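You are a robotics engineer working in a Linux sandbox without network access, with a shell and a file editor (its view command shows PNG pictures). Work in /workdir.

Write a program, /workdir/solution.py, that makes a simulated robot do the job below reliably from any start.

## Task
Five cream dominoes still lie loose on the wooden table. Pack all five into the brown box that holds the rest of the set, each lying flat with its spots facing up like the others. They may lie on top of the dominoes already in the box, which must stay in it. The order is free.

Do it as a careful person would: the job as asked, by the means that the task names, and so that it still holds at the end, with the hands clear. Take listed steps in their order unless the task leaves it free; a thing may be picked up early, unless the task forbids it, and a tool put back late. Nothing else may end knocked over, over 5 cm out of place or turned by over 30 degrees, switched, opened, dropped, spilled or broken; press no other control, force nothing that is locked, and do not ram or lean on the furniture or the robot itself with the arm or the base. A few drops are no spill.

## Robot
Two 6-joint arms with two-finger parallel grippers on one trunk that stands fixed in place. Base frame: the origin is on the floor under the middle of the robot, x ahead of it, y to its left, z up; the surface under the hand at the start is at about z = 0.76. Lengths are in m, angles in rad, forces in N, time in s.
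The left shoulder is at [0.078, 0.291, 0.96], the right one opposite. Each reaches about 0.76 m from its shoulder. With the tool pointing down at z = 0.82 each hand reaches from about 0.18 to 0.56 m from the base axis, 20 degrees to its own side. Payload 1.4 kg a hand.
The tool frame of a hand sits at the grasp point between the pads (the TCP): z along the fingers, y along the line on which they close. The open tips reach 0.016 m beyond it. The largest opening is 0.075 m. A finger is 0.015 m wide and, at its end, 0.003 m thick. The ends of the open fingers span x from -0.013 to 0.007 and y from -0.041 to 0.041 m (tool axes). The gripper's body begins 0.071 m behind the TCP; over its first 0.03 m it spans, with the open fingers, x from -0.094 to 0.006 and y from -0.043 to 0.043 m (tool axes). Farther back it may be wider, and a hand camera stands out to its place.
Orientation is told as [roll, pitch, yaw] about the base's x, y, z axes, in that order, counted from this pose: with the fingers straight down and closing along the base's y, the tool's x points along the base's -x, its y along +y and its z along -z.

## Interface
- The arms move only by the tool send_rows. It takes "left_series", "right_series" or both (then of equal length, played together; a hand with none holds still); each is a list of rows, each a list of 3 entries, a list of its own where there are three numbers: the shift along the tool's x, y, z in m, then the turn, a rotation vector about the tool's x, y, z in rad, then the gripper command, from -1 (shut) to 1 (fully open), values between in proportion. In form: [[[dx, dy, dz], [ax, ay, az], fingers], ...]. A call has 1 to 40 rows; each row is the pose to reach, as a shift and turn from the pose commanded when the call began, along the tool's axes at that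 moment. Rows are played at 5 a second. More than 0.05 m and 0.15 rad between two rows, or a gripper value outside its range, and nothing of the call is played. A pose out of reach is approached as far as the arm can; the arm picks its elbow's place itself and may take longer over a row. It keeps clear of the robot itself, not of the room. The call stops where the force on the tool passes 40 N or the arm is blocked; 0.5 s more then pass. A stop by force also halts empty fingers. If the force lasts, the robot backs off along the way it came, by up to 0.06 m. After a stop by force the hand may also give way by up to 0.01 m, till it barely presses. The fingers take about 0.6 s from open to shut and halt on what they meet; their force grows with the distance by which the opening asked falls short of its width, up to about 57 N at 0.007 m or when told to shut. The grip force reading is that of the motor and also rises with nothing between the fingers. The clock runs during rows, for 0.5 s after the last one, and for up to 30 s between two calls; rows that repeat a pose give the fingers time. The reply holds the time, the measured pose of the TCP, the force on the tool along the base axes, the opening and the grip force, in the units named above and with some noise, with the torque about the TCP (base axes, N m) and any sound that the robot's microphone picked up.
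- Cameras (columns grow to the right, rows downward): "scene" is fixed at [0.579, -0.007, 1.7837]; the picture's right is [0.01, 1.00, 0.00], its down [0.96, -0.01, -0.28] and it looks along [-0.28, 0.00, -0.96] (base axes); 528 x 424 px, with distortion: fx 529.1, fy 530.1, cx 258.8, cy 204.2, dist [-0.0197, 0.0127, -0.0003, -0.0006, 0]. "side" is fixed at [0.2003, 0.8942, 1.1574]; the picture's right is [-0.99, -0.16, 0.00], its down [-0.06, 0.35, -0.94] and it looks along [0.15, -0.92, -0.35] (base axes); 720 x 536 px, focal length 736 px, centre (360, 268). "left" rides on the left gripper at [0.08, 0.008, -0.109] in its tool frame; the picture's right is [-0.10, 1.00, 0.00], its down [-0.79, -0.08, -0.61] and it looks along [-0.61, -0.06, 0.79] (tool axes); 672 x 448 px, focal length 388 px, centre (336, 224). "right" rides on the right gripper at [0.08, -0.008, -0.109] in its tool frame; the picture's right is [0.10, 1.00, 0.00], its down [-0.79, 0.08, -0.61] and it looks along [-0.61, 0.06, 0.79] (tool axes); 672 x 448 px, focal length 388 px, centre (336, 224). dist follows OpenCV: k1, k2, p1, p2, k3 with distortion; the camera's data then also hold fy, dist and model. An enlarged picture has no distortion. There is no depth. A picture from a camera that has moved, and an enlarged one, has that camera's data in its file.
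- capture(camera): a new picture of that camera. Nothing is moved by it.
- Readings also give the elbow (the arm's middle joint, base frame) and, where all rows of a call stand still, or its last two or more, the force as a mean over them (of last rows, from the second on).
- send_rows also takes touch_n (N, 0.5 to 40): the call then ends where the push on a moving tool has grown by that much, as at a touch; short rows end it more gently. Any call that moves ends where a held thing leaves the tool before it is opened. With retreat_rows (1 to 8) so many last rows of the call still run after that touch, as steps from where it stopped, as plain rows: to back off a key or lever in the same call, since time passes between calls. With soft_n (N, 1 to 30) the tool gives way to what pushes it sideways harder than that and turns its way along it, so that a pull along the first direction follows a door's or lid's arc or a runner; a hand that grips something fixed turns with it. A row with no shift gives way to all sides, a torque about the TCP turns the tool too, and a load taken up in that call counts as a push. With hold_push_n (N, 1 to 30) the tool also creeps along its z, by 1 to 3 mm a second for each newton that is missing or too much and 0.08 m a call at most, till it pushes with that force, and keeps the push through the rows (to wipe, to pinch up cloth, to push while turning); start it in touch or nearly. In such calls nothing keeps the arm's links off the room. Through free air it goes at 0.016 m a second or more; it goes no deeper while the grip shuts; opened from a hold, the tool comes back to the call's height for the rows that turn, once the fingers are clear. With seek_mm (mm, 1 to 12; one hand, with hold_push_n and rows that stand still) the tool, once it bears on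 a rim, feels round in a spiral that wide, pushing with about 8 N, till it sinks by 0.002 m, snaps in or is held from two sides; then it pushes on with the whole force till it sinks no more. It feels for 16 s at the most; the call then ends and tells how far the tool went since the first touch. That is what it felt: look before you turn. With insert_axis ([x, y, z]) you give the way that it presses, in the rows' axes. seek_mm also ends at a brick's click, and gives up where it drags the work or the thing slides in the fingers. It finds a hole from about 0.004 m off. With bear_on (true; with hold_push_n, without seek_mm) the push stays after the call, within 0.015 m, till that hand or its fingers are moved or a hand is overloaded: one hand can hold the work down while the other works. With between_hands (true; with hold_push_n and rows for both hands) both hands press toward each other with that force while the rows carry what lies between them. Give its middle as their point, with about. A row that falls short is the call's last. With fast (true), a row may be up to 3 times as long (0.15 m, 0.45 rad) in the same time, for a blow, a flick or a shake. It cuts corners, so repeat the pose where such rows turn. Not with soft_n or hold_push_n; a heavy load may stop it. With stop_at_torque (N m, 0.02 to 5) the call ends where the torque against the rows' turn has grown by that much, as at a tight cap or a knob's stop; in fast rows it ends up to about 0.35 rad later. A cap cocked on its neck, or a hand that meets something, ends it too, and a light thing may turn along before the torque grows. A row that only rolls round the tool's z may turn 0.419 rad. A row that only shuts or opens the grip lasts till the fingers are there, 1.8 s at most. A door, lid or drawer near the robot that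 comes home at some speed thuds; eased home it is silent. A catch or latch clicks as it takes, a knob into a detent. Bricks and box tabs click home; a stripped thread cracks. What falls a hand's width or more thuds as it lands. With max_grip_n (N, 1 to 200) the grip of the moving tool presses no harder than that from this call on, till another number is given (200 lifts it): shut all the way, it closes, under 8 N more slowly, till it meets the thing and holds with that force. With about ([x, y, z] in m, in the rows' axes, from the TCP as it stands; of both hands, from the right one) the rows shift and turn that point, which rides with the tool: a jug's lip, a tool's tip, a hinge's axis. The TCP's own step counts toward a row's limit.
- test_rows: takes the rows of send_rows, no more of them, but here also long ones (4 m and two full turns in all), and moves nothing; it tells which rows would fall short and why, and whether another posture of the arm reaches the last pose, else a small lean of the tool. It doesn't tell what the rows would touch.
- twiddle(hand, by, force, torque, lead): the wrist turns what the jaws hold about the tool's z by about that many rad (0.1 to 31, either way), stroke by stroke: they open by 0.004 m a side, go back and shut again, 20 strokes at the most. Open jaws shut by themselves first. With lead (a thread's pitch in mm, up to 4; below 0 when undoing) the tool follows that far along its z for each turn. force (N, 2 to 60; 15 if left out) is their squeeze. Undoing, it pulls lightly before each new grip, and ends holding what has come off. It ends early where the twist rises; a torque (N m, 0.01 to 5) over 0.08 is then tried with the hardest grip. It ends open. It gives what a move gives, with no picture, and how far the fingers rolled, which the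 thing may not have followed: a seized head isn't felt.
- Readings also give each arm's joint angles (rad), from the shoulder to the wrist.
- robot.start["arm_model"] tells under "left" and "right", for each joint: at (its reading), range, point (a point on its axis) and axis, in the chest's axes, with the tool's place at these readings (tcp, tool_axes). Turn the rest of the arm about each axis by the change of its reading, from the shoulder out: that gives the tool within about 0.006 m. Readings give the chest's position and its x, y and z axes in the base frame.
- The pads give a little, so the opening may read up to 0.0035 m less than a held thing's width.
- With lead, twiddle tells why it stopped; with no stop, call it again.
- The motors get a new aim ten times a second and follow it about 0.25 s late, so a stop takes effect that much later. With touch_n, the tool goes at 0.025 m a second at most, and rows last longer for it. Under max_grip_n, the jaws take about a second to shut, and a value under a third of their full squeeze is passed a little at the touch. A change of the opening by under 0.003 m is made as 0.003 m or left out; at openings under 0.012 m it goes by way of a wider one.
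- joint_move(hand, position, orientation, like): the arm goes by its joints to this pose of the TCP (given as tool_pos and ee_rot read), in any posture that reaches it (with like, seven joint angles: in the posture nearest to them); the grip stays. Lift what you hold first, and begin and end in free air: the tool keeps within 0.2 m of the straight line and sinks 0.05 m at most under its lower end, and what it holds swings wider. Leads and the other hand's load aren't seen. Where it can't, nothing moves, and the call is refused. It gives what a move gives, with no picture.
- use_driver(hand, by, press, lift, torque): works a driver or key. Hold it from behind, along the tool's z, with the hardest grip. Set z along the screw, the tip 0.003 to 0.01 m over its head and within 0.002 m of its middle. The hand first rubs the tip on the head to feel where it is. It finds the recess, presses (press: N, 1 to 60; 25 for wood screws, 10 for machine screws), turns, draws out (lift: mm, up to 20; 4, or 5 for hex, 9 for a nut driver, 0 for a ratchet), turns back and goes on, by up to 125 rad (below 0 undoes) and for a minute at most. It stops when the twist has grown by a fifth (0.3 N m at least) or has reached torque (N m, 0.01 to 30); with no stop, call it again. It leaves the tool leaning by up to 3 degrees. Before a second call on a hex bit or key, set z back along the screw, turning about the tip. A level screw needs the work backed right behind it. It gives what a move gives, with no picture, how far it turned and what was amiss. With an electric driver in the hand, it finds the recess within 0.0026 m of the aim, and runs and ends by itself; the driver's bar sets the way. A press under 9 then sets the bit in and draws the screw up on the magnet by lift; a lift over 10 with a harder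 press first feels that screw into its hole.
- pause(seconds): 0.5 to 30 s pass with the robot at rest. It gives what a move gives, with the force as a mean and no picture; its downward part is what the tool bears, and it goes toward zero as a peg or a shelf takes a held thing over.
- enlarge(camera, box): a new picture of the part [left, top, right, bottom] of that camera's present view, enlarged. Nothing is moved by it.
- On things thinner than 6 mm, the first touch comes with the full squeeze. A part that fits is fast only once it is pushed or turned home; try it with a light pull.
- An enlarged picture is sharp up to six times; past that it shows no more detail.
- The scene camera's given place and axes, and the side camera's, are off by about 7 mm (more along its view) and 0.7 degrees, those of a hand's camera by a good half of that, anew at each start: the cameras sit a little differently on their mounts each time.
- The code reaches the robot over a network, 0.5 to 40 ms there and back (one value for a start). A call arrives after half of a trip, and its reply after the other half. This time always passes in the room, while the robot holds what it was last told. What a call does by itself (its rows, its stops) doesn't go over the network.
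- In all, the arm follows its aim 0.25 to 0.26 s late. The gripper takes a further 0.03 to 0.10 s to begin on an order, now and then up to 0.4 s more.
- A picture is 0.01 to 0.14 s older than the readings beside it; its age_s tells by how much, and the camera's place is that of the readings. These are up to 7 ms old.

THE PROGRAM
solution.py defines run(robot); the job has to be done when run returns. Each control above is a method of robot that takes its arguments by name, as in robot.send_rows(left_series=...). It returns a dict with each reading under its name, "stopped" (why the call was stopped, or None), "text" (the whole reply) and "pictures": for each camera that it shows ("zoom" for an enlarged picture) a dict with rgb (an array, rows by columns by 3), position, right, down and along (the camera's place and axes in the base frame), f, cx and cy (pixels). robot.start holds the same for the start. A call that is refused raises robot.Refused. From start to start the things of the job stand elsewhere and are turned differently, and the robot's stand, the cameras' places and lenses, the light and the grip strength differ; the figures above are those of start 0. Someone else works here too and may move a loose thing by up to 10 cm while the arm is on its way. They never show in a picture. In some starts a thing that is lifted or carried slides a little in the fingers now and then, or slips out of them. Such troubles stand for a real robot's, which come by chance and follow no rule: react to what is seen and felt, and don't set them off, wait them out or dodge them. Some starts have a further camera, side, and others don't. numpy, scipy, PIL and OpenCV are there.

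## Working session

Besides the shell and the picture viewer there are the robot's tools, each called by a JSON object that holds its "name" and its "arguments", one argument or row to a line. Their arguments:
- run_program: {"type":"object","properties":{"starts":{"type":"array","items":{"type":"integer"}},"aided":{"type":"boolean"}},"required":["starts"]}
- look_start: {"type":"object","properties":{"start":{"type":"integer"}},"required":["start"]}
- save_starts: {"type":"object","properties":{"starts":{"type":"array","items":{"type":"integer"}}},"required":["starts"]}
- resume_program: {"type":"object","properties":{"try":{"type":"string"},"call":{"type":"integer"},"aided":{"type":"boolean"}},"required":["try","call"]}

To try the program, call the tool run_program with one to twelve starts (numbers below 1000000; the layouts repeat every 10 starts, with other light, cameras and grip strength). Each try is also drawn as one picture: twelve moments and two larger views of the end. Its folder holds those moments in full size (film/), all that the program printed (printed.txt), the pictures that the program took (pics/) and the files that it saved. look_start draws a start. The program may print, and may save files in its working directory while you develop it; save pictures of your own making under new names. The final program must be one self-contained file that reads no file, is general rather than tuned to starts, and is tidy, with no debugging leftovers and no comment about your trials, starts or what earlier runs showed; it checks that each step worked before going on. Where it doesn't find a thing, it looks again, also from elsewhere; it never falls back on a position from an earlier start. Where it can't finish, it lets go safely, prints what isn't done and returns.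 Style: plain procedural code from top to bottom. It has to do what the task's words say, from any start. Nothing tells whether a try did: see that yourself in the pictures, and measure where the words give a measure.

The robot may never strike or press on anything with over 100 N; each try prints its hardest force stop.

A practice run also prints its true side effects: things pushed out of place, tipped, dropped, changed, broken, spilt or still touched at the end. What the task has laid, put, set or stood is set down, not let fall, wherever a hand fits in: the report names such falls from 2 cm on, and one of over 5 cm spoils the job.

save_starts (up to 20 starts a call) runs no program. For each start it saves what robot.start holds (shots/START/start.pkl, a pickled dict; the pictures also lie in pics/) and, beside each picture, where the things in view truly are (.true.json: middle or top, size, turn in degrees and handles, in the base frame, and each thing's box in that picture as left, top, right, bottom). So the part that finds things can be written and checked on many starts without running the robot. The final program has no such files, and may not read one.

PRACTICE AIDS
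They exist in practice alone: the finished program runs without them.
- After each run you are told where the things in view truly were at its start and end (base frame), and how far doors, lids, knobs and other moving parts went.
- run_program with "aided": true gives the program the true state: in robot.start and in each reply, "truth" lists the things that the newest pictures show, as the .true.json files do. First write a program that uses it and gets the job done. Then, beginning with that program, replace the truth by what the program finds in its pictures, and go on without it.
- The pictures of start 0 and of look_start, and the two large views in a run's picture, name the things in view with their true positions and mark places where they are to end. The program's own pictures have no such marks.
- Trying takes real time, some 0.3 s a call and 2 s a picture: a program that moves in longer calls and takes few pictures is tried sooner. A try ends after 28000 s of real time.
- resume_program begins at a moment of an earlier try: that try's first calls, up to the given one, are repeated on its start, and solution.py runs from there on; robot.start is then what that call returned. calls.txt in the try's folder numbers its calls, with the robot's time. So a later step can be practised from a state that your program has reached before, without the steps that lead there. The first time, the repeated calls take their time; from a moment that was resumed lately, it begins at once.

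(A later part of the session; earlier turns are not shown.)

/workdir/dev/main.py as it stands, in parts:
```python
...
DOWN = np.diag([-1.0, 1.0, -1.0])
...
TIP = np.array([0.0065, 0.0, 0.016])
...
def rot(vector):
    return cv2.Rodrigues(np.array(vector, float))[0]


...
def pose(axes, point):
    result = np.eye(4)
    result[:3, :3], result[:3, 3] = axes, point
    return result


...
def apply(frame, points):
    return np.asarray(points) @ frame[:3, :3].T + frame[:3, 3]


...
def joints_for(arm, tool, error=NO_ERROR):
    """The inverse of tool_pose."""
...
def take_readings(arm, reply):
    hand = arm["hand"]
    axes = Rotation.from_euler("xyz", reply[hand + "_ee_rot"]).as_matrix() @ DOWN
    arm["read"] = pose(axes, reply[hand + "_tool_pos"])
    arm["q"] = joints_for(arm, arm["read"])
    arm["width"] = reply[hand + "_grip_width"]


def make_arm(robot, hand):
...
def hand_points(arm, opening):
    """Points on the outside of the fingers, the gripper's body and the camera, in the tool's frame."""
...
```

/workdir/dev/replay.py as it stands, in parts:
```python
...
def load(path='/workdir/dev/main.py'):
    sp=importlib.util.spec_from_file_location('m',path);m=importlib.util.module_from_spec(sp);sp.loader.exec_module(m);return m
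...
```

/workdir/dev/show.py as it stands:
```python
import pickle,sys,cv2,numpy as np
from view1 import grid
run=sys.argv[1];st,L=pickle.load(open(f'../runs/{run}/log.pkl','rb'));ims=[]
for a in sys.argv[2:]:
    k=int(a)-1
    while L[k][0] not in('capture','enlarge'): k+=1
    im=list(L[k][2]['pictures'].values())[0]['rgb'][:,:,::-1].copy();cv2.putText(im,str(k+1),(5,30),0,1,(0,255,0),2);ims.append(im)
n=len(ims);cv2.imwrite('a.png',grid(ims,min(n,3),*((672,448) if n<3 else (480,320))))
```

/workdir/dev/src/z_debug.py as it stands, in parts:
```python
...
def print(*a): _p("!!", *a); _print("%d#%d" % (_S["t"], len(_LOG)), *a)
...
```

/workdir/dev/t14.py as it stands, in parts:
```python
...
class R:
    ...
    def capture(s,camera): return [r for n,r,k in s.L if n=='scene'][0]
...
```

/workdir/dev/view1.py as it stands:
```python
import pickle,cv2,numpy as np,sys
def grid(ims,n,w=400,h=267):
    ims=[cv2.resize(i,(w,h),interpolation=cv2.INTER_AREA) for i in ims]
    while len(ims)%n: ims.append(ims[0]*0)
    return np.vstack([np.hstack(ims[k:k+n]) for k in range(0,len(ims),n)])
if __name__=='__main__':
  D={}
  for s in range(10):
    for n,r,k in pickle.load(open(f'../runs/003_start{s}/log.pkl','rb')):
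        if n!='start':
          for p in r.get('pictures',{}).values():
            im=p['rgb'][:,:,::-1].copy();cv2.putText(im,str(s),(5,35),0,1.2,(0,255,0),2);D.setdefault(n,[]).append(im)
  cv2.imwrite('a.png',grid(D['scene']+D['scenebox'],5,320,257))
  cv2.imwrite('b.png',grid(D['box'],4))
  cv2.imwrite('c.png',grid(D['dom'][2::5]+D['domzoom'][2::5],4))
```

```bash
cd /workdir/dev && python3 show.py 023_start43 169 172 174 176 178 182 184 186 193 200 208 213 && python3 - <<'E'
import pickle,numpy as np
np.set_printoptions(precision=3,suppress=True,linewidth=200)
st,L=pickle.load(open('../runs/023_start43/log.pkl','rb'))
for k in range(176,212):
    n,a,r=L[k-1]
    if n=='send_rows' or n=='joint_move':
        print(k,n,len(a.get('left_series',[])),r['time'],r['left_tool_pos'],r['left_ee_rot'],r['left_ft_force'],r['left_grip_width'],np.array(r['left_joint angles']), r['text'][:0])
print(L[182][2]['text'])
E
```

```text
177 send_rows 7 249.7 [0.6364, -0.002, 0.7819] [0.014, -0.801, -0.421] [-3.4, 0.7, 1.4] 0.075 [0.497 1.211 0.    0.888 0.243 1.639 0.052] 
179 send_rows 6 253.2 [0.638, -0.001, 0.7817] [0.016, -0.806, -0.426] [-7.8, 3.5, 0.4] 0.0239 [0.494 1.215 0.    0.887 0.236 1.635 0.047] 
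180 send_rows 9 255.6 [0.6319, 0.0023, 0.8236] [0.017, -0.791, -0.428] [6.2, -2.5, -3.6] 0.0239 [0.494 1.124 0.    0.888 0.342 1.635 0.045] 
181 send_rows 2 256.5 [0.6349, 0.0018, 0.8328] [0.017, -0.808, -0.424] [-2.9, 1.6, -1.4] 0.0239 [0.492 1.112 0.    0.883 0.34  1.637 0.047] 
183 send_rows 22 261.6 [0.2884, 0.0392, 0.8359] [0.047, -0.825, -0.887] [3.4, -1.5, -0.8] 0.0239 [ 0.869  0.063  0.     2.615 -0.363  1.606 -0.012] 
185 send_rows 10 264.4 [0.3792, -0.0821, 0.8325] [0.026, -0.811, -0.887] [-2.6, 5.2, 1.7] 0.0239 [ 0.883  0.541  0.     1.939 -0.152  1.595 -0.003] 
187 send_rows 5 266.3 [0.3825, -0.0898, 0.8296] [0.014, -0.857, -0.868] [-0.2, 1.4, 6.2] 0.0239 [ 0.888  0.564  0.     1.951 -0.229  1.6    0.014] 
188 send_rows 2 267.2 [0.3802, -0.0886, 0.8216] [0.002, -0.841, -0.853] [-1.5, 1.3, 6.6] 0.0239 [ 0.888  0.578  0.     1.953 -0.23   1.599  0.023] 
189 send_rows 2 268.1 [0.3788, -0.0874, 0.817] [0.004, -0.831, -0.857] [-0.2, 1.3, 5.8] 0.0239 [ 0.89   0.586  0.     1.957 -0.232  1.599  0.023] 
190 send_rows 2 269.1 [0.3767, -0.0853, 0.8185] [0.005, -0.822, -0.866] [1.6, -3.1, -0.4] 0.0239 [ 0.888  0.576  0.     1.96  -0.216  1.593  0.016] 
191 send_rows 2 270.1 [0.377, -0.0858, 0.8182] [0.007, -0.815, -0.864] [0.2, 1.2, 4.0] 0.0239 [ 0.89   0.579  0.     1.948 -0.201  1.597  0.017] 
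192 send_rows 2 271.0 [0.379, -0.086, 0.8174] [0.004, -0.826, -0.86] [-0.8, 0.5, 5.3] 0.0239 [ 0.887  0.583  0.     1.955 -0.22   1.593  0.017] 
194 send_rows 3 272.4 [0.3771, -0.0858, 0.8183] [0.005, -0.825, -0.862] [1.8, -1.1, 0.4] 0.0239 [ 0.888  0.578  0.     1.962 -0.222  1.595  0.017] 
195 send_rows 2 273.3 [0.377, -0.0853, 0.8177] [0.005, -0.824, -0.862] [-2.0, 2.9, 4.1] 0.0239 [ 0.888  0.579  0.     1.96  -0.22   1.595  0.017] 
196 send_rows 2 274.2 [0.3777, -0.0862, 0.8174] [0.005, -0.824, -0.862] [-1.9, 3.2, 4.6] 0.0239 [ 0.888  0.581  0.     1.957 -0.22   1.595  0.017] 
197 send_rows 2 275.3 [0.378, -0.086, 0.8175] [0.003, -0.824, -0.86] [0.7, -1.0, 3.5] 0.0239 [ 0.888  0.581  0.     1.955 -0.218  1.593  0.019] 
198 send_rows 2 276.2 [0.3773, -0.0865, 0.8172] [0.004, -0.825, -0.862] [-0.7, 1.8, 4.7] 0.0239 [ 0.89   0.583  0.     1.957 -0.222  1.595  0.019] 
199 send_rows 2 277.1 [0.3779, -0.0859, 0.8172] [0.004, -0.826, -0.86] [-0.5, 0.2, 4.6] 0.0239 [ 0.888  0.583  0.     1.958 -0.223  1.595  0.019] 
201 send_rows 5 278.9 [0.379, -0.0875, 0.816] [0.005, -0.829, -0.86] [-3.4, 3.6, 6.3] 0.0239 [ 0.888  0.59   0.     1.951 -0.229  1.595  0.019] 
202 send_rows 2 279.8 [0.3779, -0.0865, 0.8087] [0.007, -0.817, -0.868] [-0.7, 0.2, 5.6] 0.0239 [ 0.888  0.607  0.     1.953 -0.236  1.595  0.016] 
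203 send_rows 2 280.8 [0.378, -0.0866, 0.8099] [0.005, -0.82, -0.862] [3.8, -3.7, -1.0] 0.0239 [ 0.888  0.604  0.     1.955 -0.236  1.595  0.017] 
204 send_rows 2 281.7 [0.3773, -0.0848, 0.8096] [0.006, -0.817, -0.862] [2.1, -1.5, 0.6] 0.0239 [ 0.887  0.6    0.     1.96  -0.234  1.595  0.017] 
205 send_rows 3 282.8 [0.3695, -0.0764, 0.8013] [0.009, -0.768, -0.866] [1.6, -1.5, 0.2] 0.0329 [ 0.89   0.6    0.     1.969 -0.195  1.595  0.017] 
206 send_rows 9 285.1 [0.3605, -0.0638, 0.8295] [0.009, -0.728, -0.866] [1.4, -0.6, -2.7] 0.0329 [ 0.888  0.494  0.     1.974 -0.054  1.595  0.016] 
207 send_rows 3 286.5 [0.3596, -0.0628, 0.829] [0.009, -0.721, -0.864] [0.4, -0.2, -2.5] 0.075 [ 0.887  0.494  0.     1.974 -0.047  1.593  0.017] 
209 send_rows 7 288.7 [0.3496, -0.049, 0.8804] [0.007, -0.719, -0.864] [-1.7, 2.3, -1.7] 0.075 [0.885 0.332 0.    1.972 0.119 1.592 0.016] 
210 send_rows 33 295.8 [0.1398, 0.5091, 1.0012] [0.004, -0.004, 1.199] [0.1, -0.1, -2.0] 0.075 [-1.203 -0.017  0.     1.759  1.398  1.574 -0.003] 
211 joint_move 0 296.5 [0.1394, 0.5093, 1.0007] [0.004, -0.004, 1.199] [2.1, 1.0, 1.4] 0.075 [-1.204 -0.017  0.     1.759  1.396  1.574 -0.003] 
time: 261.6
left_tool_pos: [0.2884, 0.0392, 0.8359]
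left_ee_rot: [0.047, -0.825, -0.887]
left_ft_force: [3.4, -1.5, -0.8]
left_ft_torque: [-0.02, 0.01, 0.03]
left_grip_width: 0.0239
left_finger_force: 33.6
left_joint angles: [0.869, 0.063, 0.0, 2.615, -0.363, 1.606, -0.012]
left_elbow: [0.084, 0.2721, 1.2231]
right_tool_pos: [0.1397, -0.5097, 1.0003]
right_ee_rot: [-0.004, 0.0, -1.197]
right_ft_force: [-0.6, 0.1, 0.1]
right_ft_torque: [0.0, 0.03, -0.01]
right_grip_width: 0.075
right_finger_force: 0.0
right_joint angles: [-1.204, -0.012, 0.0, 1.758, 1.396, 1.574, -0.005]
right_elbow: [0.0659, -0.316, 1.224]
left joints allow a turn about the tool's z of: [1.396, -0.175]
chest position: [0.0001, -0.0, 0.9599]
chest axes: [[1.0, 0.0, 0.0], [0.0, 1.0, 0.0], [0.0, 0.0, 1.0]]
```

View /workdir/dev/a.png

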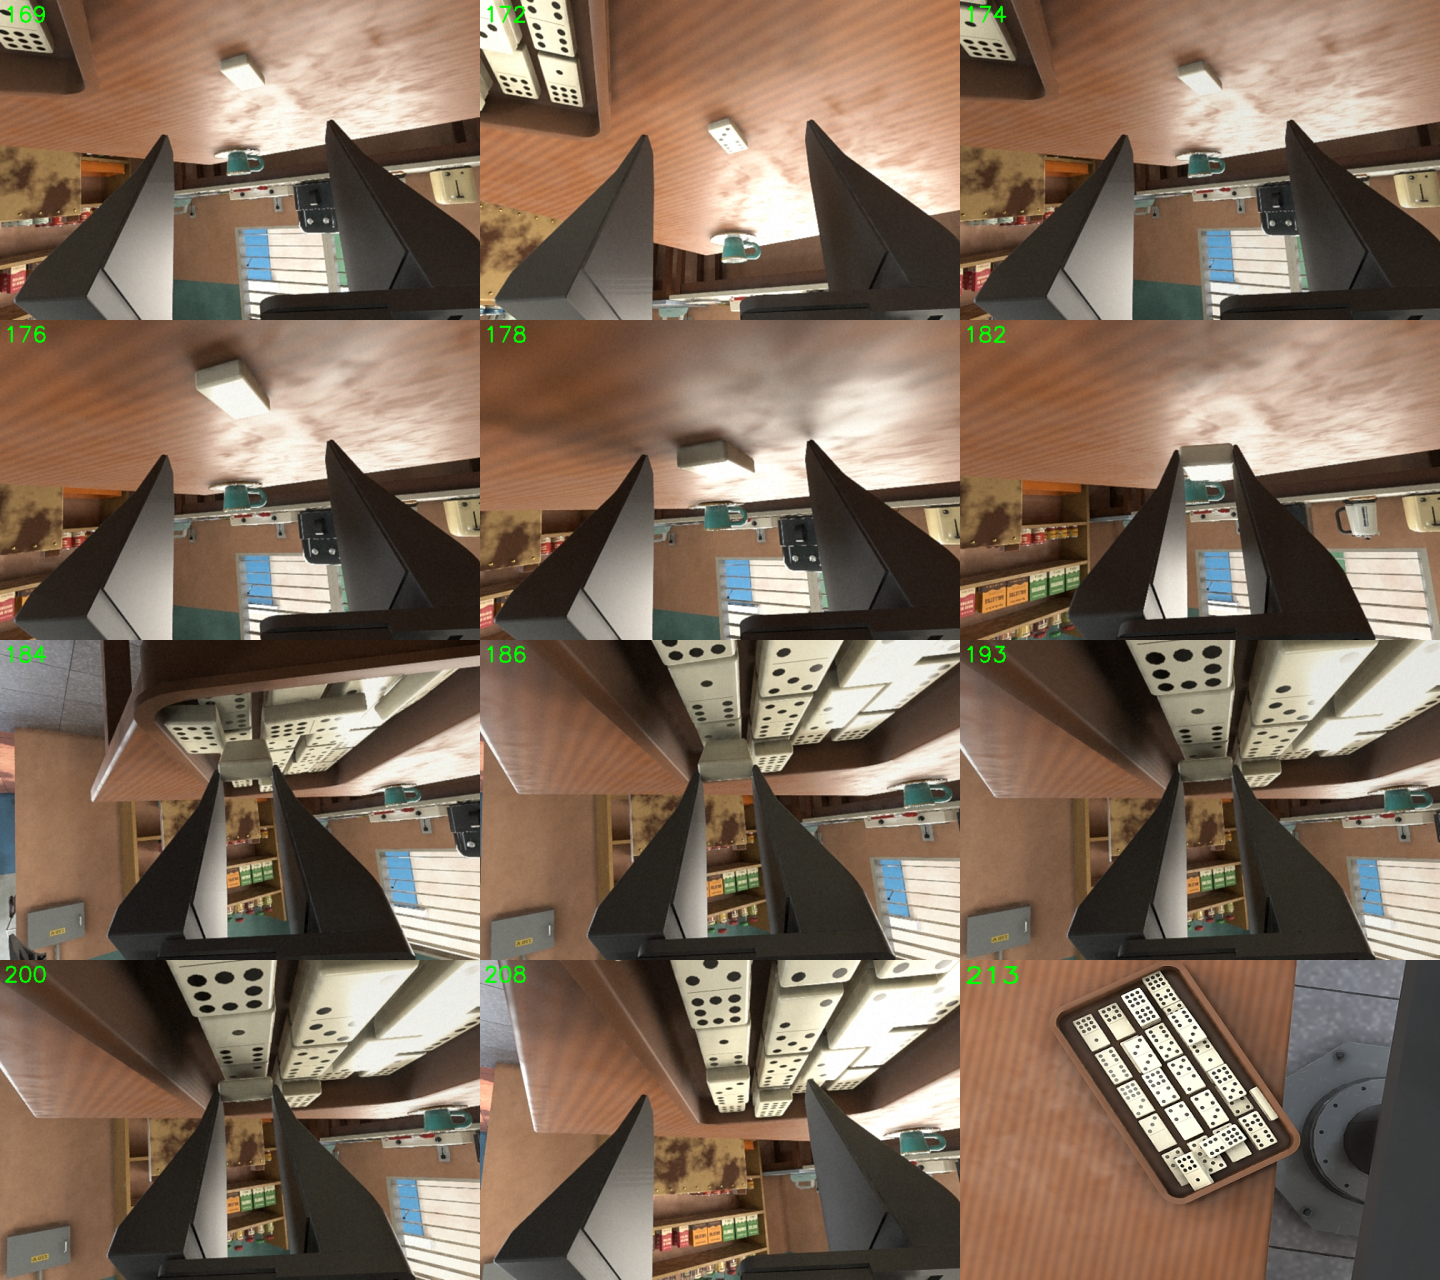

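```bash
cd /workdir/dev && cat replay.py | head -60; cat > t30.py <<'E'
import pickle,sys
from main import *
np.set_printoptions(precision=3,suppress=True,linewidth=200)
st,L=pickle.load(open('../runs/023_start43/log.pkl','rb'))
class R: start=st
arm=make_arm(R,'left')
# rebuild commanded pose by accumulating rows
k0=max(i for i in range(183) if L[i][0]=='joint_move' and L[i][1]['hand']=='left')
a=L[k0][1];T=pose(Rotation.from_euler('xyz',a['orientation']).as_matrix()@DOWN,a['position'])
arm['mount'][:3,3]=[.0731,.0035,-.0963]
pts=hand_points(arm,0.025)
for i in range(k0+1,186):
    n,a,r=L[i]
    if n=='send_rows' and 'left_series' in a:
        rows=[T@pose(rot(x[1]),x[0]) for x in a['left_series']]
        if i+1 in(180,181,183,185):
            print('call',i+1)
            for t in rows:
                q=joints_for(arm,t);P=apply(t,pts);j=P[:,2].argmin()
                print(t[:3,3],q,'tip',apply(t,TIP)[2].round(3),'cam low',P[-27:,2].min().round(3),apply(t,arm['mount'][:3,3]))
            take_readings(arm,r);print(' read',arm['read'][:3,3],arm['q'])
        T=rows[-1]
E
python3 t30.py
```

```text
import pickle,sys,importlib.util,numpy as np
class Refused(Exception): pass
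class Diverged(Exception): pass
class Mock:
    Refused=Refused
    def __init__(s,run): s.start,s.L=pickle.load(open(f'/workdir/runs/{run}/log.pkl','rb'))[:2];s.k=0
    def __getattr__(s,n):
        def g(**k):
            if s.k>=len(s.L) or s.L[s.k][0]!=n: raise Diverged(s.k)
            r=s.L[s.k][2];s.k+=1
            if isinstance(r,str): raise Refused(r)
            return r
        return g
def load(path='/workdir/dev/main.py'):
    sp=importlib.util.spec_from_file_location('m',path);m=importlib.util.module_from_spec(sp);sp.loader.exec_module(m);return m
if __name__=='__main__':
  for run in sys.argv[1:]:
    m=load();r=Mock(run);rec=[];f=m.read_faces
    def rf(p,plane,half):
        rec.append((r.k,sys._getframe(1).f_code.co_name,plane,half));return f(p,plane,half)
    m.read_faces=rf
    try: m.run(r)
    except Diverged as e: print('diverged',e)
    pickle.dump(rec,open(f'/workdir/runs/{run}/reads.pkl','wb'))
call 180
[ 0.639 -0.001  0.786] [-0.492  1.206  0.646  0.241  0.062  0.046] tip 0.771 cam low 0.785 [0.53  0.051 0.8  ]
[ 0.639 -0.001  0.795] [-0.492  1.19   0.646  0.253  0.062  0.046] tip 0.78 cam low 0.793 [0.53  0.05  0.808]
[ 0.639 -0.001  0.804] [-0.492  1.172  0.646  0.269  0.062  0.046] tip 0.788 cam low 0.802 [0.53  0.051 0.817]
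[ 0.638 -0.001  0.813] [-0.492  1.153  0.646  0.287  0.062  0.046] tip 0.798 cam low 0.811 [0.529 0.051 0.826]
[ 0.637 -0.     0.823] [-0.492  1.134  0.646  0.306  0.062  0.046] tip 0.807 cam low 0.82 [0.529 0.051 0.835]
[0.636 0.    0.83 ] [-0.492  1.118  0.646  0.322  0.062  0.046] tip 0.815 cam low 0.828 [0.528 0.052 0.843]
[0.636 0.001 0.836] [-0.492  1.107  0.646  0.333  0.062  0.046] tip 0.82 cam low 0.833 [0.527 0.052 0.849]
[0.635 0.001 0.838] [-0.492  1.102  0.646  0.338  0.062  0.046] tip 0.822 cam low 0.835 [0.527 0.053 0.851]
[0.635 0.001 0.838] [-0.492  1.102  0.646  0.338  0.062  0.046] tip 0.822 cam low 0.835 [0.527 0.053 0.851]
 read [0.632 0.002 0.824] [-0.493  1.125  0.646  0.342  0.063  0.046]
call 181
[0.638 0.    0.846] [-0.492  1.093  0.642  0.332  0.068  0.051] tip 0.831 cam low 0.841 [0.529 0.051 0.857]
[0.639 0.    0.847] [-0.492  1.093  0.642  0.331  0.07   0.053] tip 0.831 cam low 0.842 [0.529 0.051 0.857]
 read [0.635 0.002 0.833] [-0.492  1.114  0.64   0.342  0.066  0.047]
call 183
[ 0.637 -0.002  0.846] [-0.496  1.087  0.653  0.326  0.07   0.053] tip 0.831 cam low 0.841 [0.527 0.05  0.857]
[ 0.632 -0.005  0.846] [-0.503  1.072  0.684  0.311  0.063  0.045] tip 0.831 cam low 0.841 [0.523 0.048 0.856]
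[ 0.624 -0.01   0.846] [-0.515  1.045  0.737  0.285  0.06   0.042] tip 0.83 cam low 0.841 [0.516 0.045 0.856]
[ 0.612 -0.015  0.846] [-0.531  1.006  0.813  0.248  0.058  0.038] tip 0.83 cam low 0.841 [0.506 0.042 0.856]
[ 0.597 -0.021  0.845] [-0.551  0.957  0.906  0.204  0.055  0.035] tip 0.83 cam low 0.84 [0.492 0.038 0.856]
[ 0.578 -0.027  0.845] [-0.575  0.902  1.013  0.153  0.053  0.031] tip 0.829 cam low 0.84 [0.475 0.035 0.855]
[ 0.556 -0.031  0.844] [-0.6    0.839  1.131  0.098  0.05   0.027] tip 0.828 cam low 0.839 [0.455 0.034 0.855]
[ 0.532 -0.034  0.843] [-0.628  0.772  1.258  0.04   0.047  0.023] tip 0.828 cam low 0.839 [0.433 0.035 0.854]
[ 0.505 -0.035  0.843] [-0.656  0.7    1.389 -0.019  0.044  0.019] tip 0.827 cam low 0.838 [0.408 0.037 0.853]
[ 0.478 -0.033  0.842] [-0.684  0.628  1.519 -0.077  0.041  0.014] tip 0.826 cam low 0.837 [0.384 0.042 0.853]
[ 0.45  -0.029  0.841] [-0.712  0.555  1.646 -0.131  0.038  0.01 ] tip 0.826 cam low 0.837 [0.359 0.049 0.852]
[ 0.424 -0.023  0.84 ] [-0.738  0.484  1.768 -0.181  0.035  0.006] tip 0.825 cam low 0.836 [0.334 0.058 0.851]
[ 0.398 -0.015  0.84 ] [-0.761  0.413  1.884 -0.226  0.033  0.002] tip 0.824 cam low 0.835 [0.311 0.068 0.851]
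[ 0.374 -0.006  0.839] [-0.784  0.346  1.99  -0.264  0.03  -0.001] tip 0.823 cam low 0.835 [0.29  0.079 0.85 ]
[0.353 0.003 0.838] [-0.804  0.282  2.087 -0.296  0.028 -0.005] tip 0.823 cam low 0.834 [0.27  0.091 0.85 ]
[0.333 0.012 0.838] [-0.823  0.222  2.172 -0.322  0.026 -0.008] tip 0.822 cam low 0.833 [0.252 0.102 0.849]
[0.317 0.021 0.837] [-0.84   0.168  2.245 -0.341  0.024 -0.01 ] tip 0.822 cam low 0.833 [0.238 0.112 0.848]
[0.303 0.028 0.837] [-0.853  0.122  2.304 -0.353  0.023 -0.012] tip 0.821 cam low 0.833 [0.226 0.12  0.848]
[0.293 0.034 0.836] [-0.863  0.086  2.348 -0.361  0.022 -0.014] tip 0.821 cam low 0.832 [0.217 0.127 0.848]
[0.287 0.038 0.836] [-0.87   0.063  2.375 -0.365  0.022 -0.015] tip 0.821 cam low 0.832 [0.211 0.131 0.848]
[0.285 0.039 0.836] [-0.872  0.055  2.385 -0.366  0.021 -0.015] tip 0.82 cam low 0.832 [0.209 0.133 0.847]
[0.285 0.039 0.836] [-0.872  0.055  2.385 -0.366  0.021 -0.015] tip 0.82 cam low 0.832 [0.209 0.133 0.847]
 read [0.288 0.039 0.836] [-0.869  0.064  2.374 -0.362  0.034 -0.012]
call 185
[0.288 0.034 0.833] [-0.872  0.088  2.358 -0.363  0.021 -0.015] tip 0.818 cam low 0.83 [0.213 0.128 0.846]
[0.297 0.023 0.832] [-0.874  0.141  2.299 -0.353  0.021 -0.015] tip 0.816 cam low 0.829 [0.222 0.117 0.845]
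[0.309 0.007 0.831] [-0.875  0.21   2.215 -0.334  0.021 -0.007] tip 0.815 cam low 0.829 [0.234 0.101 0.844]
[ 0.324 -0.011  0.829] [-0.877  0.287  2.112 -0.303  0.021 -0.005] tip 0.814 cam low 0.828 [0.248 0.082 0.843]
[ 0.339 -0.031  0.828] [-0.879  0.365  1.999 -0.265  0.021 -0.003] tip 0.812 cam low 0.827 [0.264 0.062 0.843]
[ 0.353 -0.05   0.827] [-0.881  0.438  1.887 -0.222  0.021 -0.002] tip 0.811 cam low 0.827 [0.278 0.043 0.842]
[ 0.366 -0.066  0.826] [-0.883  0.5    1.789 -0.182  0.021 -0.002] tip 0.81 cam low 0.826 [0.291 0.028 0.841]
[ 0.374 -0.077  0.825] [-0.884  0.542  1.72  -0.152  0.02  -0.001] tip 0.809 cam low 0.826 [0.299 0.017 0.841]
[ 0.377 -0.081  0.825] [-0.884  0.558  1.694 -0.141  0.02  -0.001] tip 0.809 cam low 0.825 [0.302 0.013 0.841]
[ 0.377 -0.081  0.825] [-0.884  0.558  1.694 -0.141  0.02  -0.001] tip 0.809 cam low 0.825 [0.302 0.013 0.841]
 read [ 0.379 -0.082  0.833] [-0.883  0.542  1.697 -0.149  0.023 -0.003]
```

```bash
cd /workdir/dev && cat > mkprobe.py <<'E'
import pickle,sys,numpy as np
from scipy.spatial.transform import Rotation
dz=float(sys.argv[1]);n=int(sys.argv[2])
st,L=pickle.load(open('../runs/023_start43/log.pkl','rb'))
rows=L[182][1]['left_series']
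R=Rotation.from_euler('xyz',L[180][2]['left_ee_rot']).as_matrix()@np.diag([-1.,1,-1])
up=R.T@[0,0,dz]
A=np.array([[0]*6]+[r[0]+r[1] for r in rows]);t=np.linspace(0,len(rows),n+1)[1:]
B=np.array([np.interp(t,np.arange(len(A)),c) for c in A.T]).T
rows=[[b[:3].round(5).tolist(),b[3:].round(5).tolist(),-1] for b in B]
open('/workdir/solution.py','w').write(f'''
def run(robot):
    if {dz}: robot.send_rows(left_series=[[{up.round(5).tolist()},[0,0,0],-1]]*2,max_grip_n=35)
    r=robot.send_rows(left_series={rows},max_grip_n=35)
    print(r["left_tool_pos"],r["stopped"])
''')
E
python3 mkprobe.py 0.006 22
```

```text
(no output)
```

{"name": "resume_program", "arguments": {
  "try": "023_start43",
  "call": 182
}}

```text
start 43: the program ran to its end; ended at 262 s after 2 calls; force stops 0; side effects: domino is still touched; domino does not stay where it was left; picture: runs/024_start43/film.png
truly, at the start (base frame, m): double nine domino middle [0.383, -0.364, 0.765], turned 163.0 degrees; domino box top [0.404, -0.019, 0.764], turned -51.0 degrees; nine six domino middle [0.476, -0.345, 0.765], turned -17.0 degrees; six three domino middle [0.656, -0.008, 0.765], turned -8.0 degrees; eight three domino middle [0.374, 0.312, 0.765], turned 92.0 degrees; eight one domino middle [0.289, 0.297, 0.765], turned 8.0 degrees; seven six domino middle [0.296, 0.032, 0.779], turned -51.0 degrees; seven blank domino middle [0.323, 0.054, 0.779], turned -51.0 degrees; double five domino middle [0.349, 0.075, 0.779], turned -51.0 degrees; nine two domino middle [0.297, 0.033, 0.769], turned -51.0 degrees; four two domino middle [0.323, 0.054, 0.769], turned -51.0 degrees; double one domino middle [0.349, 0.076, 0.769], turned -51.0 degrees; eight five domino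 middle [0.33, -0.009, 0.779], turned -51.0 degrees; four three domino middle [0.356, 0.012, 0.779], turned -51.0 degrees; four blank domino middle [0.383, 0.034, 0.779], turned -51.0 degrees; five one domino middle [0.375, 0.097, 0.769], turned -51.0 degrees
truly, at the end (base frame, m): double nine domino middle [0.453, -0.117, 0.789], turned 127.0 degrees; domino box top [0.399, -0.021, 0.764], turned -52.0 degrees; nine six domino middle [0.331, 0.052, 0.789], turned -144.0 degrees; six three domino middle [0.306, 0.029, 0.805], turned -47.0 degrees; eight three domino middle [0.288, 0.016, 0.789], turned 123.0 degrees; eight one domino middle [0.348, 0.091, 0.789], turned -45.0 degrees; seven six domino middle [0.293, 0.033, 0.779], turned -52.0 degrees; seven blank domino middle [0.32, 0.054, 0.779], turned -53.0 degrees; double five domino middle [0.346, 0.076, 0.779], turned -53.0 degrees; eight five domino middle [0.326, -0.009, 0.779], turned -52.0 degrees; four three domino middle [0.353, 0.012, 0.779], turned -52.0 degrees; double one domino middle [0.347, 0.076, 0.769], turned -53.0 degrees; four blank domino middle [0.38, 0.032, 0.779], turned -52.0 degrees; five four domino middle [0.38, 0.032, 0.769], turned -52.0 degrees; five one domino middle [0.374, 0.096, 0.769], turned -53.0 degrees; six one domino middle [0.359, -0.052, 0.779], turned -52.0 degrees
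[0.2877, 0.0389, 0.8418] None
```

```bash
cd /workdir && cat > solution.py <<'E'
def run(robot):
    r=robot.pause(seconds=0.5)
    print(r["left_tool_pos"])
    r=robot.capture(camera="scene")
    print([t for t in r["truth"] if "six three" in t["name"]])
    r=robot.capture(camera="left")
    print([t for t in r["truth"] if "six three" in t["name"]])
    try:
        robot.capture(camera="side")
    except robot.Refused as e: print(e)
E
```

```text
(no output)
```

{"name": "resume_program", "arguments": {
  "try": "023_start43",
  "call": 182,
  "aided": true
}}

```text
start 43: the program ran to its end; ended at 258 s after 4 calls; force stops 0; side effects: domino is still touched; picture: runs/025_start43/film.png
truly, at the start (base frame, m): double nine domino middle [0.383, -0.364, 0.765], turned 163.0 degrees; domino box top [0.404, -0.019, 0.764], turned -51.0 degrees; nine six domino middle [0.476, -0.345, 0.765], turned -17.0 degrees; six three domino middle [0.656, -0.008, 0.765], turned -8.0 degrees; eight three domino middle [0.374, 0.312, 0.765], turned 92.0 degrees; eight one domino middle [0.289, 0.297, 0.765], turned 8.0 degrees; seven six domino middle [0.296, 0.032, 0.779], turned -51.0 degrees; seven blank domino middle [0.323, 0.054, 0.779], turned -51.0 degrees; double five domino middle [0.349, 0.075, 0.779], turned -51.0 degrees; nine two domino middle [0.297, 0.033, 0.769], turned -51.0 degrees; four two domino middle [0.323, 0.054, 0.769], turned -51.0 degrees; double one domino middle [0.349, 0.076, 0.769], turned -51.0 degrees; eight five domino middle [0.33, -0.009, 0.779], turned -51.0 degrees; four three domino middle [0.356, 0.012, 0.779], turned -51.0 degrees; four blank domino middle [0.383, 0.034, 0.779], turned -51.0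 degrees; five one domino middle [0.375, 0.097, 0.769], turned -51.0 degrees
truly, at the end (base frame, m): double nine domino middle [0.461, -0.114, 0.789], turned 129.0 degrees; domino box top [0.404, -0.019, 0.764], turned -51.0 degrees; nine six domino middle [0.416, -0.009, 0.789], turned -51.0 degrees; six three domino middle [0.66, -0.002, 0.816], turned -25.0 degrees; eight three domino middle [0.357, 0.012, 0.789], turned 129.0 degrees; eight one domino middle [0.351, 0.075, 0.789], turned -51.0 degrees; nine one domino middle [0.512, -0.07, 0.769], turned -51.0 degrees; double six domino middle [0.477, -0.028, 0.769], turned -51.0 degrees; eight blank domino middle [0.485, -0.092, 0.769], turned -51.0 degrees; double three domino middle [0.451, -0.05, 0.779], turned -51.0 degrees; nine three domino middle [0.444, 0.014, 0.769], turned -51.0 degrees; nine four domino middle [0.459, -0.114, 0.779], turned -51.0 degrees; eight six domino middle [0.459, -0.114, 0.769], turned -51.0 degrees; eight four domino middle [0.417, -0.008, 0.779], turned -51.0 degrees; six five domino middle [0.425, -0.071, 0.779], turned -51.0 degrees; three blank domino middle [0.41, 0.055, 0.769], turned -51.0 degrees
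[0.635, 0.0014, 0.833]
[{'name': 'six three domino', 'centre': [0.66, -0.002, 0.816], 'size': [0.05, 0.025, 0.01], 'yaw': -25.0, 'tilt': 1, 'foot_top_z': [0.81, 0.821]}]
[{'name': 'six three domino', 'centre': [0.66, -0.002, 0.816], 'size': [0.05, 0.025, 0.01], 'yaw': -25.0, 'tilt': 1, 'foot_top_z': [0.81, 0.821]}]
```

```bash
cd /workdir/dev && python3 mkprobe.py 0.02 22 && cat >> ../solution.py <<'E'
    r=robot.capture(camera="left")
    print([t for t in r["truth"] if "six three" in t["name"]])
E
```

```text
(no output)
```

{"name": "resume_program", "arguments": {
  "try": "023_start43",
  "call": 182,
  "aided": true
}}

```text
start 43: the program ran to its end; ended at 262 s after 3 calls; force stops 0; side effects: domino tipped; domino is still touched; picture: runs/026_start43/film.png
truly, at the start (base frame, m): double nine domino middle [0.383, -0.364, 0.765], turned 163.0 degrees; domino box top [0.404, -0.019, 0.764], turned -51.0 degrees; nine six domino middle [0.476, -0.345, 0.765], turned -17.0 degrees; six three domino middle [0.656, -0.008, 0.765], turned -8.0 degrees; eight three domino middle [0.374, 0.312, 0.765], turned 92.0 degrees; eight one domino middle [0.289, 0.297, 0.765], turned 8.0 degrees; seven six domino middle [0.296, 0.032, 0.779], turned -51.0 degrees; seven blank domino middle [0.323, 0.054, 0.779], turned -51.0 degrees; double five domino middle [0.349, 0.075, 0.779], turned -51.0 degrees; nine two domino middle [0.297, 0.033, 0.769], turned -51.0 degrees; four two domino middle [0.323, 0.054, 0.769], turned -51.0 degrees; double one domino middle [0.349, 0.076, 0.769], turned -51.0 degrees; eight five domino middle [0.33, -0.009, 0.779], turned -51.0 degrees; four three domino middle [0.356, 0.012, 0.779], turned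 -51.0 degrees; four blank domino middle [0.383, 0.034, 0.779], turned -51.0 degrees; five one domino middle [0.375, 0.097, 0.769], turned -51.0 degrees
truly, at the end (base frame, m): double nine domino middle [0.458, -0.115, 0.789], turned 129.0 degrees; domino box top [0.402, -0.02, 0.764], turned -51.0 degrees; nine six domino middle [0.391, 0.008, 0.789], turned -74.0 degrees; six three domino middle [0.303, 0.032, 0.816], turned -47.0 degrees; eight three domino middle [0.32, 0.036, 0.789], turned 92.0 degrees; eight one domino middle [0.35, 0.075, 0.789], turned -51.0 degrees; seven six domino middle [0.295, 0.033, 0.779], turned -52.0 degrees; seven blank domino middle [0.322, 0.054, 0.779], turned -52.0 degrees; four two domino middle [0.322, 0.054, 0.769], turned -51.0 degrees; double five domino middle [0.347, 0.076, 0.779], turned -51.0 degrees; eight five domino middle [0.329, -0.009, 0.779], turned -52.0 degrees; four three domino middle [0.355, 0.012, 0.779], turned -51.0 degrees; double one domino middle [0.348, 0.076, 0.769], turned -51.0 degrees; four blank domino middle [0.382, 0.033, 0.779], turned -51.0 degrees; five four domino middle [0.382, 0.033, 0.769], turned -51.0 degrees; five one domino middle [0.375, 0.097, 0.769], turned -51.0 degrees
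[0.2866, 0.04, 0.8551] None
[{'name': 'six three domino', 'centre': [0.303, 0.032, 0.816], 'size': [0.05, 0.025, 0.01], 'yaw': -47.0, 'tilt': 45, 'foot_top_z': [0.794, 0.838]}]
```

```bash
cd /workdir/dev && python3 mkprobe.py 0.048 22 && cat >> ../solution.py <<'E'
    r=robot.capture(camera="left")
    print([t for t in r["truth"] if "six three" in t["name"]])
E
```

```text
(no output)
```

{"name": "resume_program", "arguments": {
  "try": "023_start43",
  "call": 182,
  "aided": true
}}

```text
start 43: the program ran to its end; ended at 262 s after 3 calls; force stops 0; side effects: domino is still touched; picture: runs/027_start43/film.png
truly, at the start (base frame, m): double nine domino middle [0.383, -0.364, 0.765], turned 163.0 degrees; domino box top [0.404, -0.019, 0.764], turned -51.0 degrees; nine six domino middle [0.476, -0.345, 0.765], turned -17.0 degrees; six three domino middle [0.656, -0.008, 0.765], turned -8.0 degrees; eight three domino middle [0.374, 0.312, 0.765], turned 92.0 degrees; eight one domino middle [0.289, 0.297, 0.765], turned 8.0 degrees; seven six domino middle [0.296, 0.032, 0.779], turned -51.0 degrees; seven blank domino middle [0.323, 0.054, 0.779], turned -51.0 degrees; double five domino middle [0.349, 0.075, 0.779], turned -51.0 degrees; nine two domino middle [0.297, 0.033, 0.769], turned -51.0 degrees; four two domino middle [0.323, 0.054, 0.769], turned -51.0 degrees; double one domino middle [0.349, 0.076, 0.769], turned -51.0 degrees; eight five domino middle [0.33, -0.009, 0.779], turned -51.0 degrees; four three domino middle [0.356, 0.012, 0.779], turned -51.0 degrees; four blank domino middle [0.383, 0.034, 0.779], turned -51.0 degrees; five one domino middle [0.375, 0.097, 0.769], turned -51.0 degrees
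truly, at the end (base frame, m): double nine domino middle [0.461, -0.114, 0.789], turned 129.0 degrees; domino box top [0.404, -0.019, 0.764], turned -51.0 degrees; nine six domino middle [0.416, -0.009, 0.789], turned -51.0 degrees; six three domino middle [0.301, 0.032, 0.848], turned -48.0 degrees; eight three domino middle [0.357, 0.012, 0.789], turned 129.0 degrees; eight one domino middle [0.351, 0.075, 0.789], turned -51.0 degrees; seven six domino middle [0.296, 0.032, 0.779], turned -51.0 degrees; seven blank domino middle [0.323, 0.054, 0.779], turned -51.0 degrees; double five domino middle [0.348, 0.076, 0.779], turned -51.0 degrees; eight five domino middle [0.33, -0.009, 0.779], turned -51.0 degrees; four three domino middle [0.356, 0.012, 0.779], turned -51.0 degrees; double one domino middle [0.349, 0.076, 0.769], turned -51.0 degrees; eight two domino middle [0.356, 0.012, 0.769], turned -51.0 degrees; four blank domino middle [0.383, 0.034, 0.779], turned -51.0 degrees; five four domino middle [0.383, 0.034, 0.769], turned -51.0 degrees; five one domino middle [0.375, 0.097, 0.769], turned -51.0 degrees
[0.2841, 0.0416, 0.8813] None
[{'name': 'six three domino', 'centre': [0.301, 0.032, 0.848], 'size': [0.05, 0.025, 0.01], 'yaw': -48.0, 'tilt': 35, 'foot_top_z': [0.829, 0.866]}]
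```

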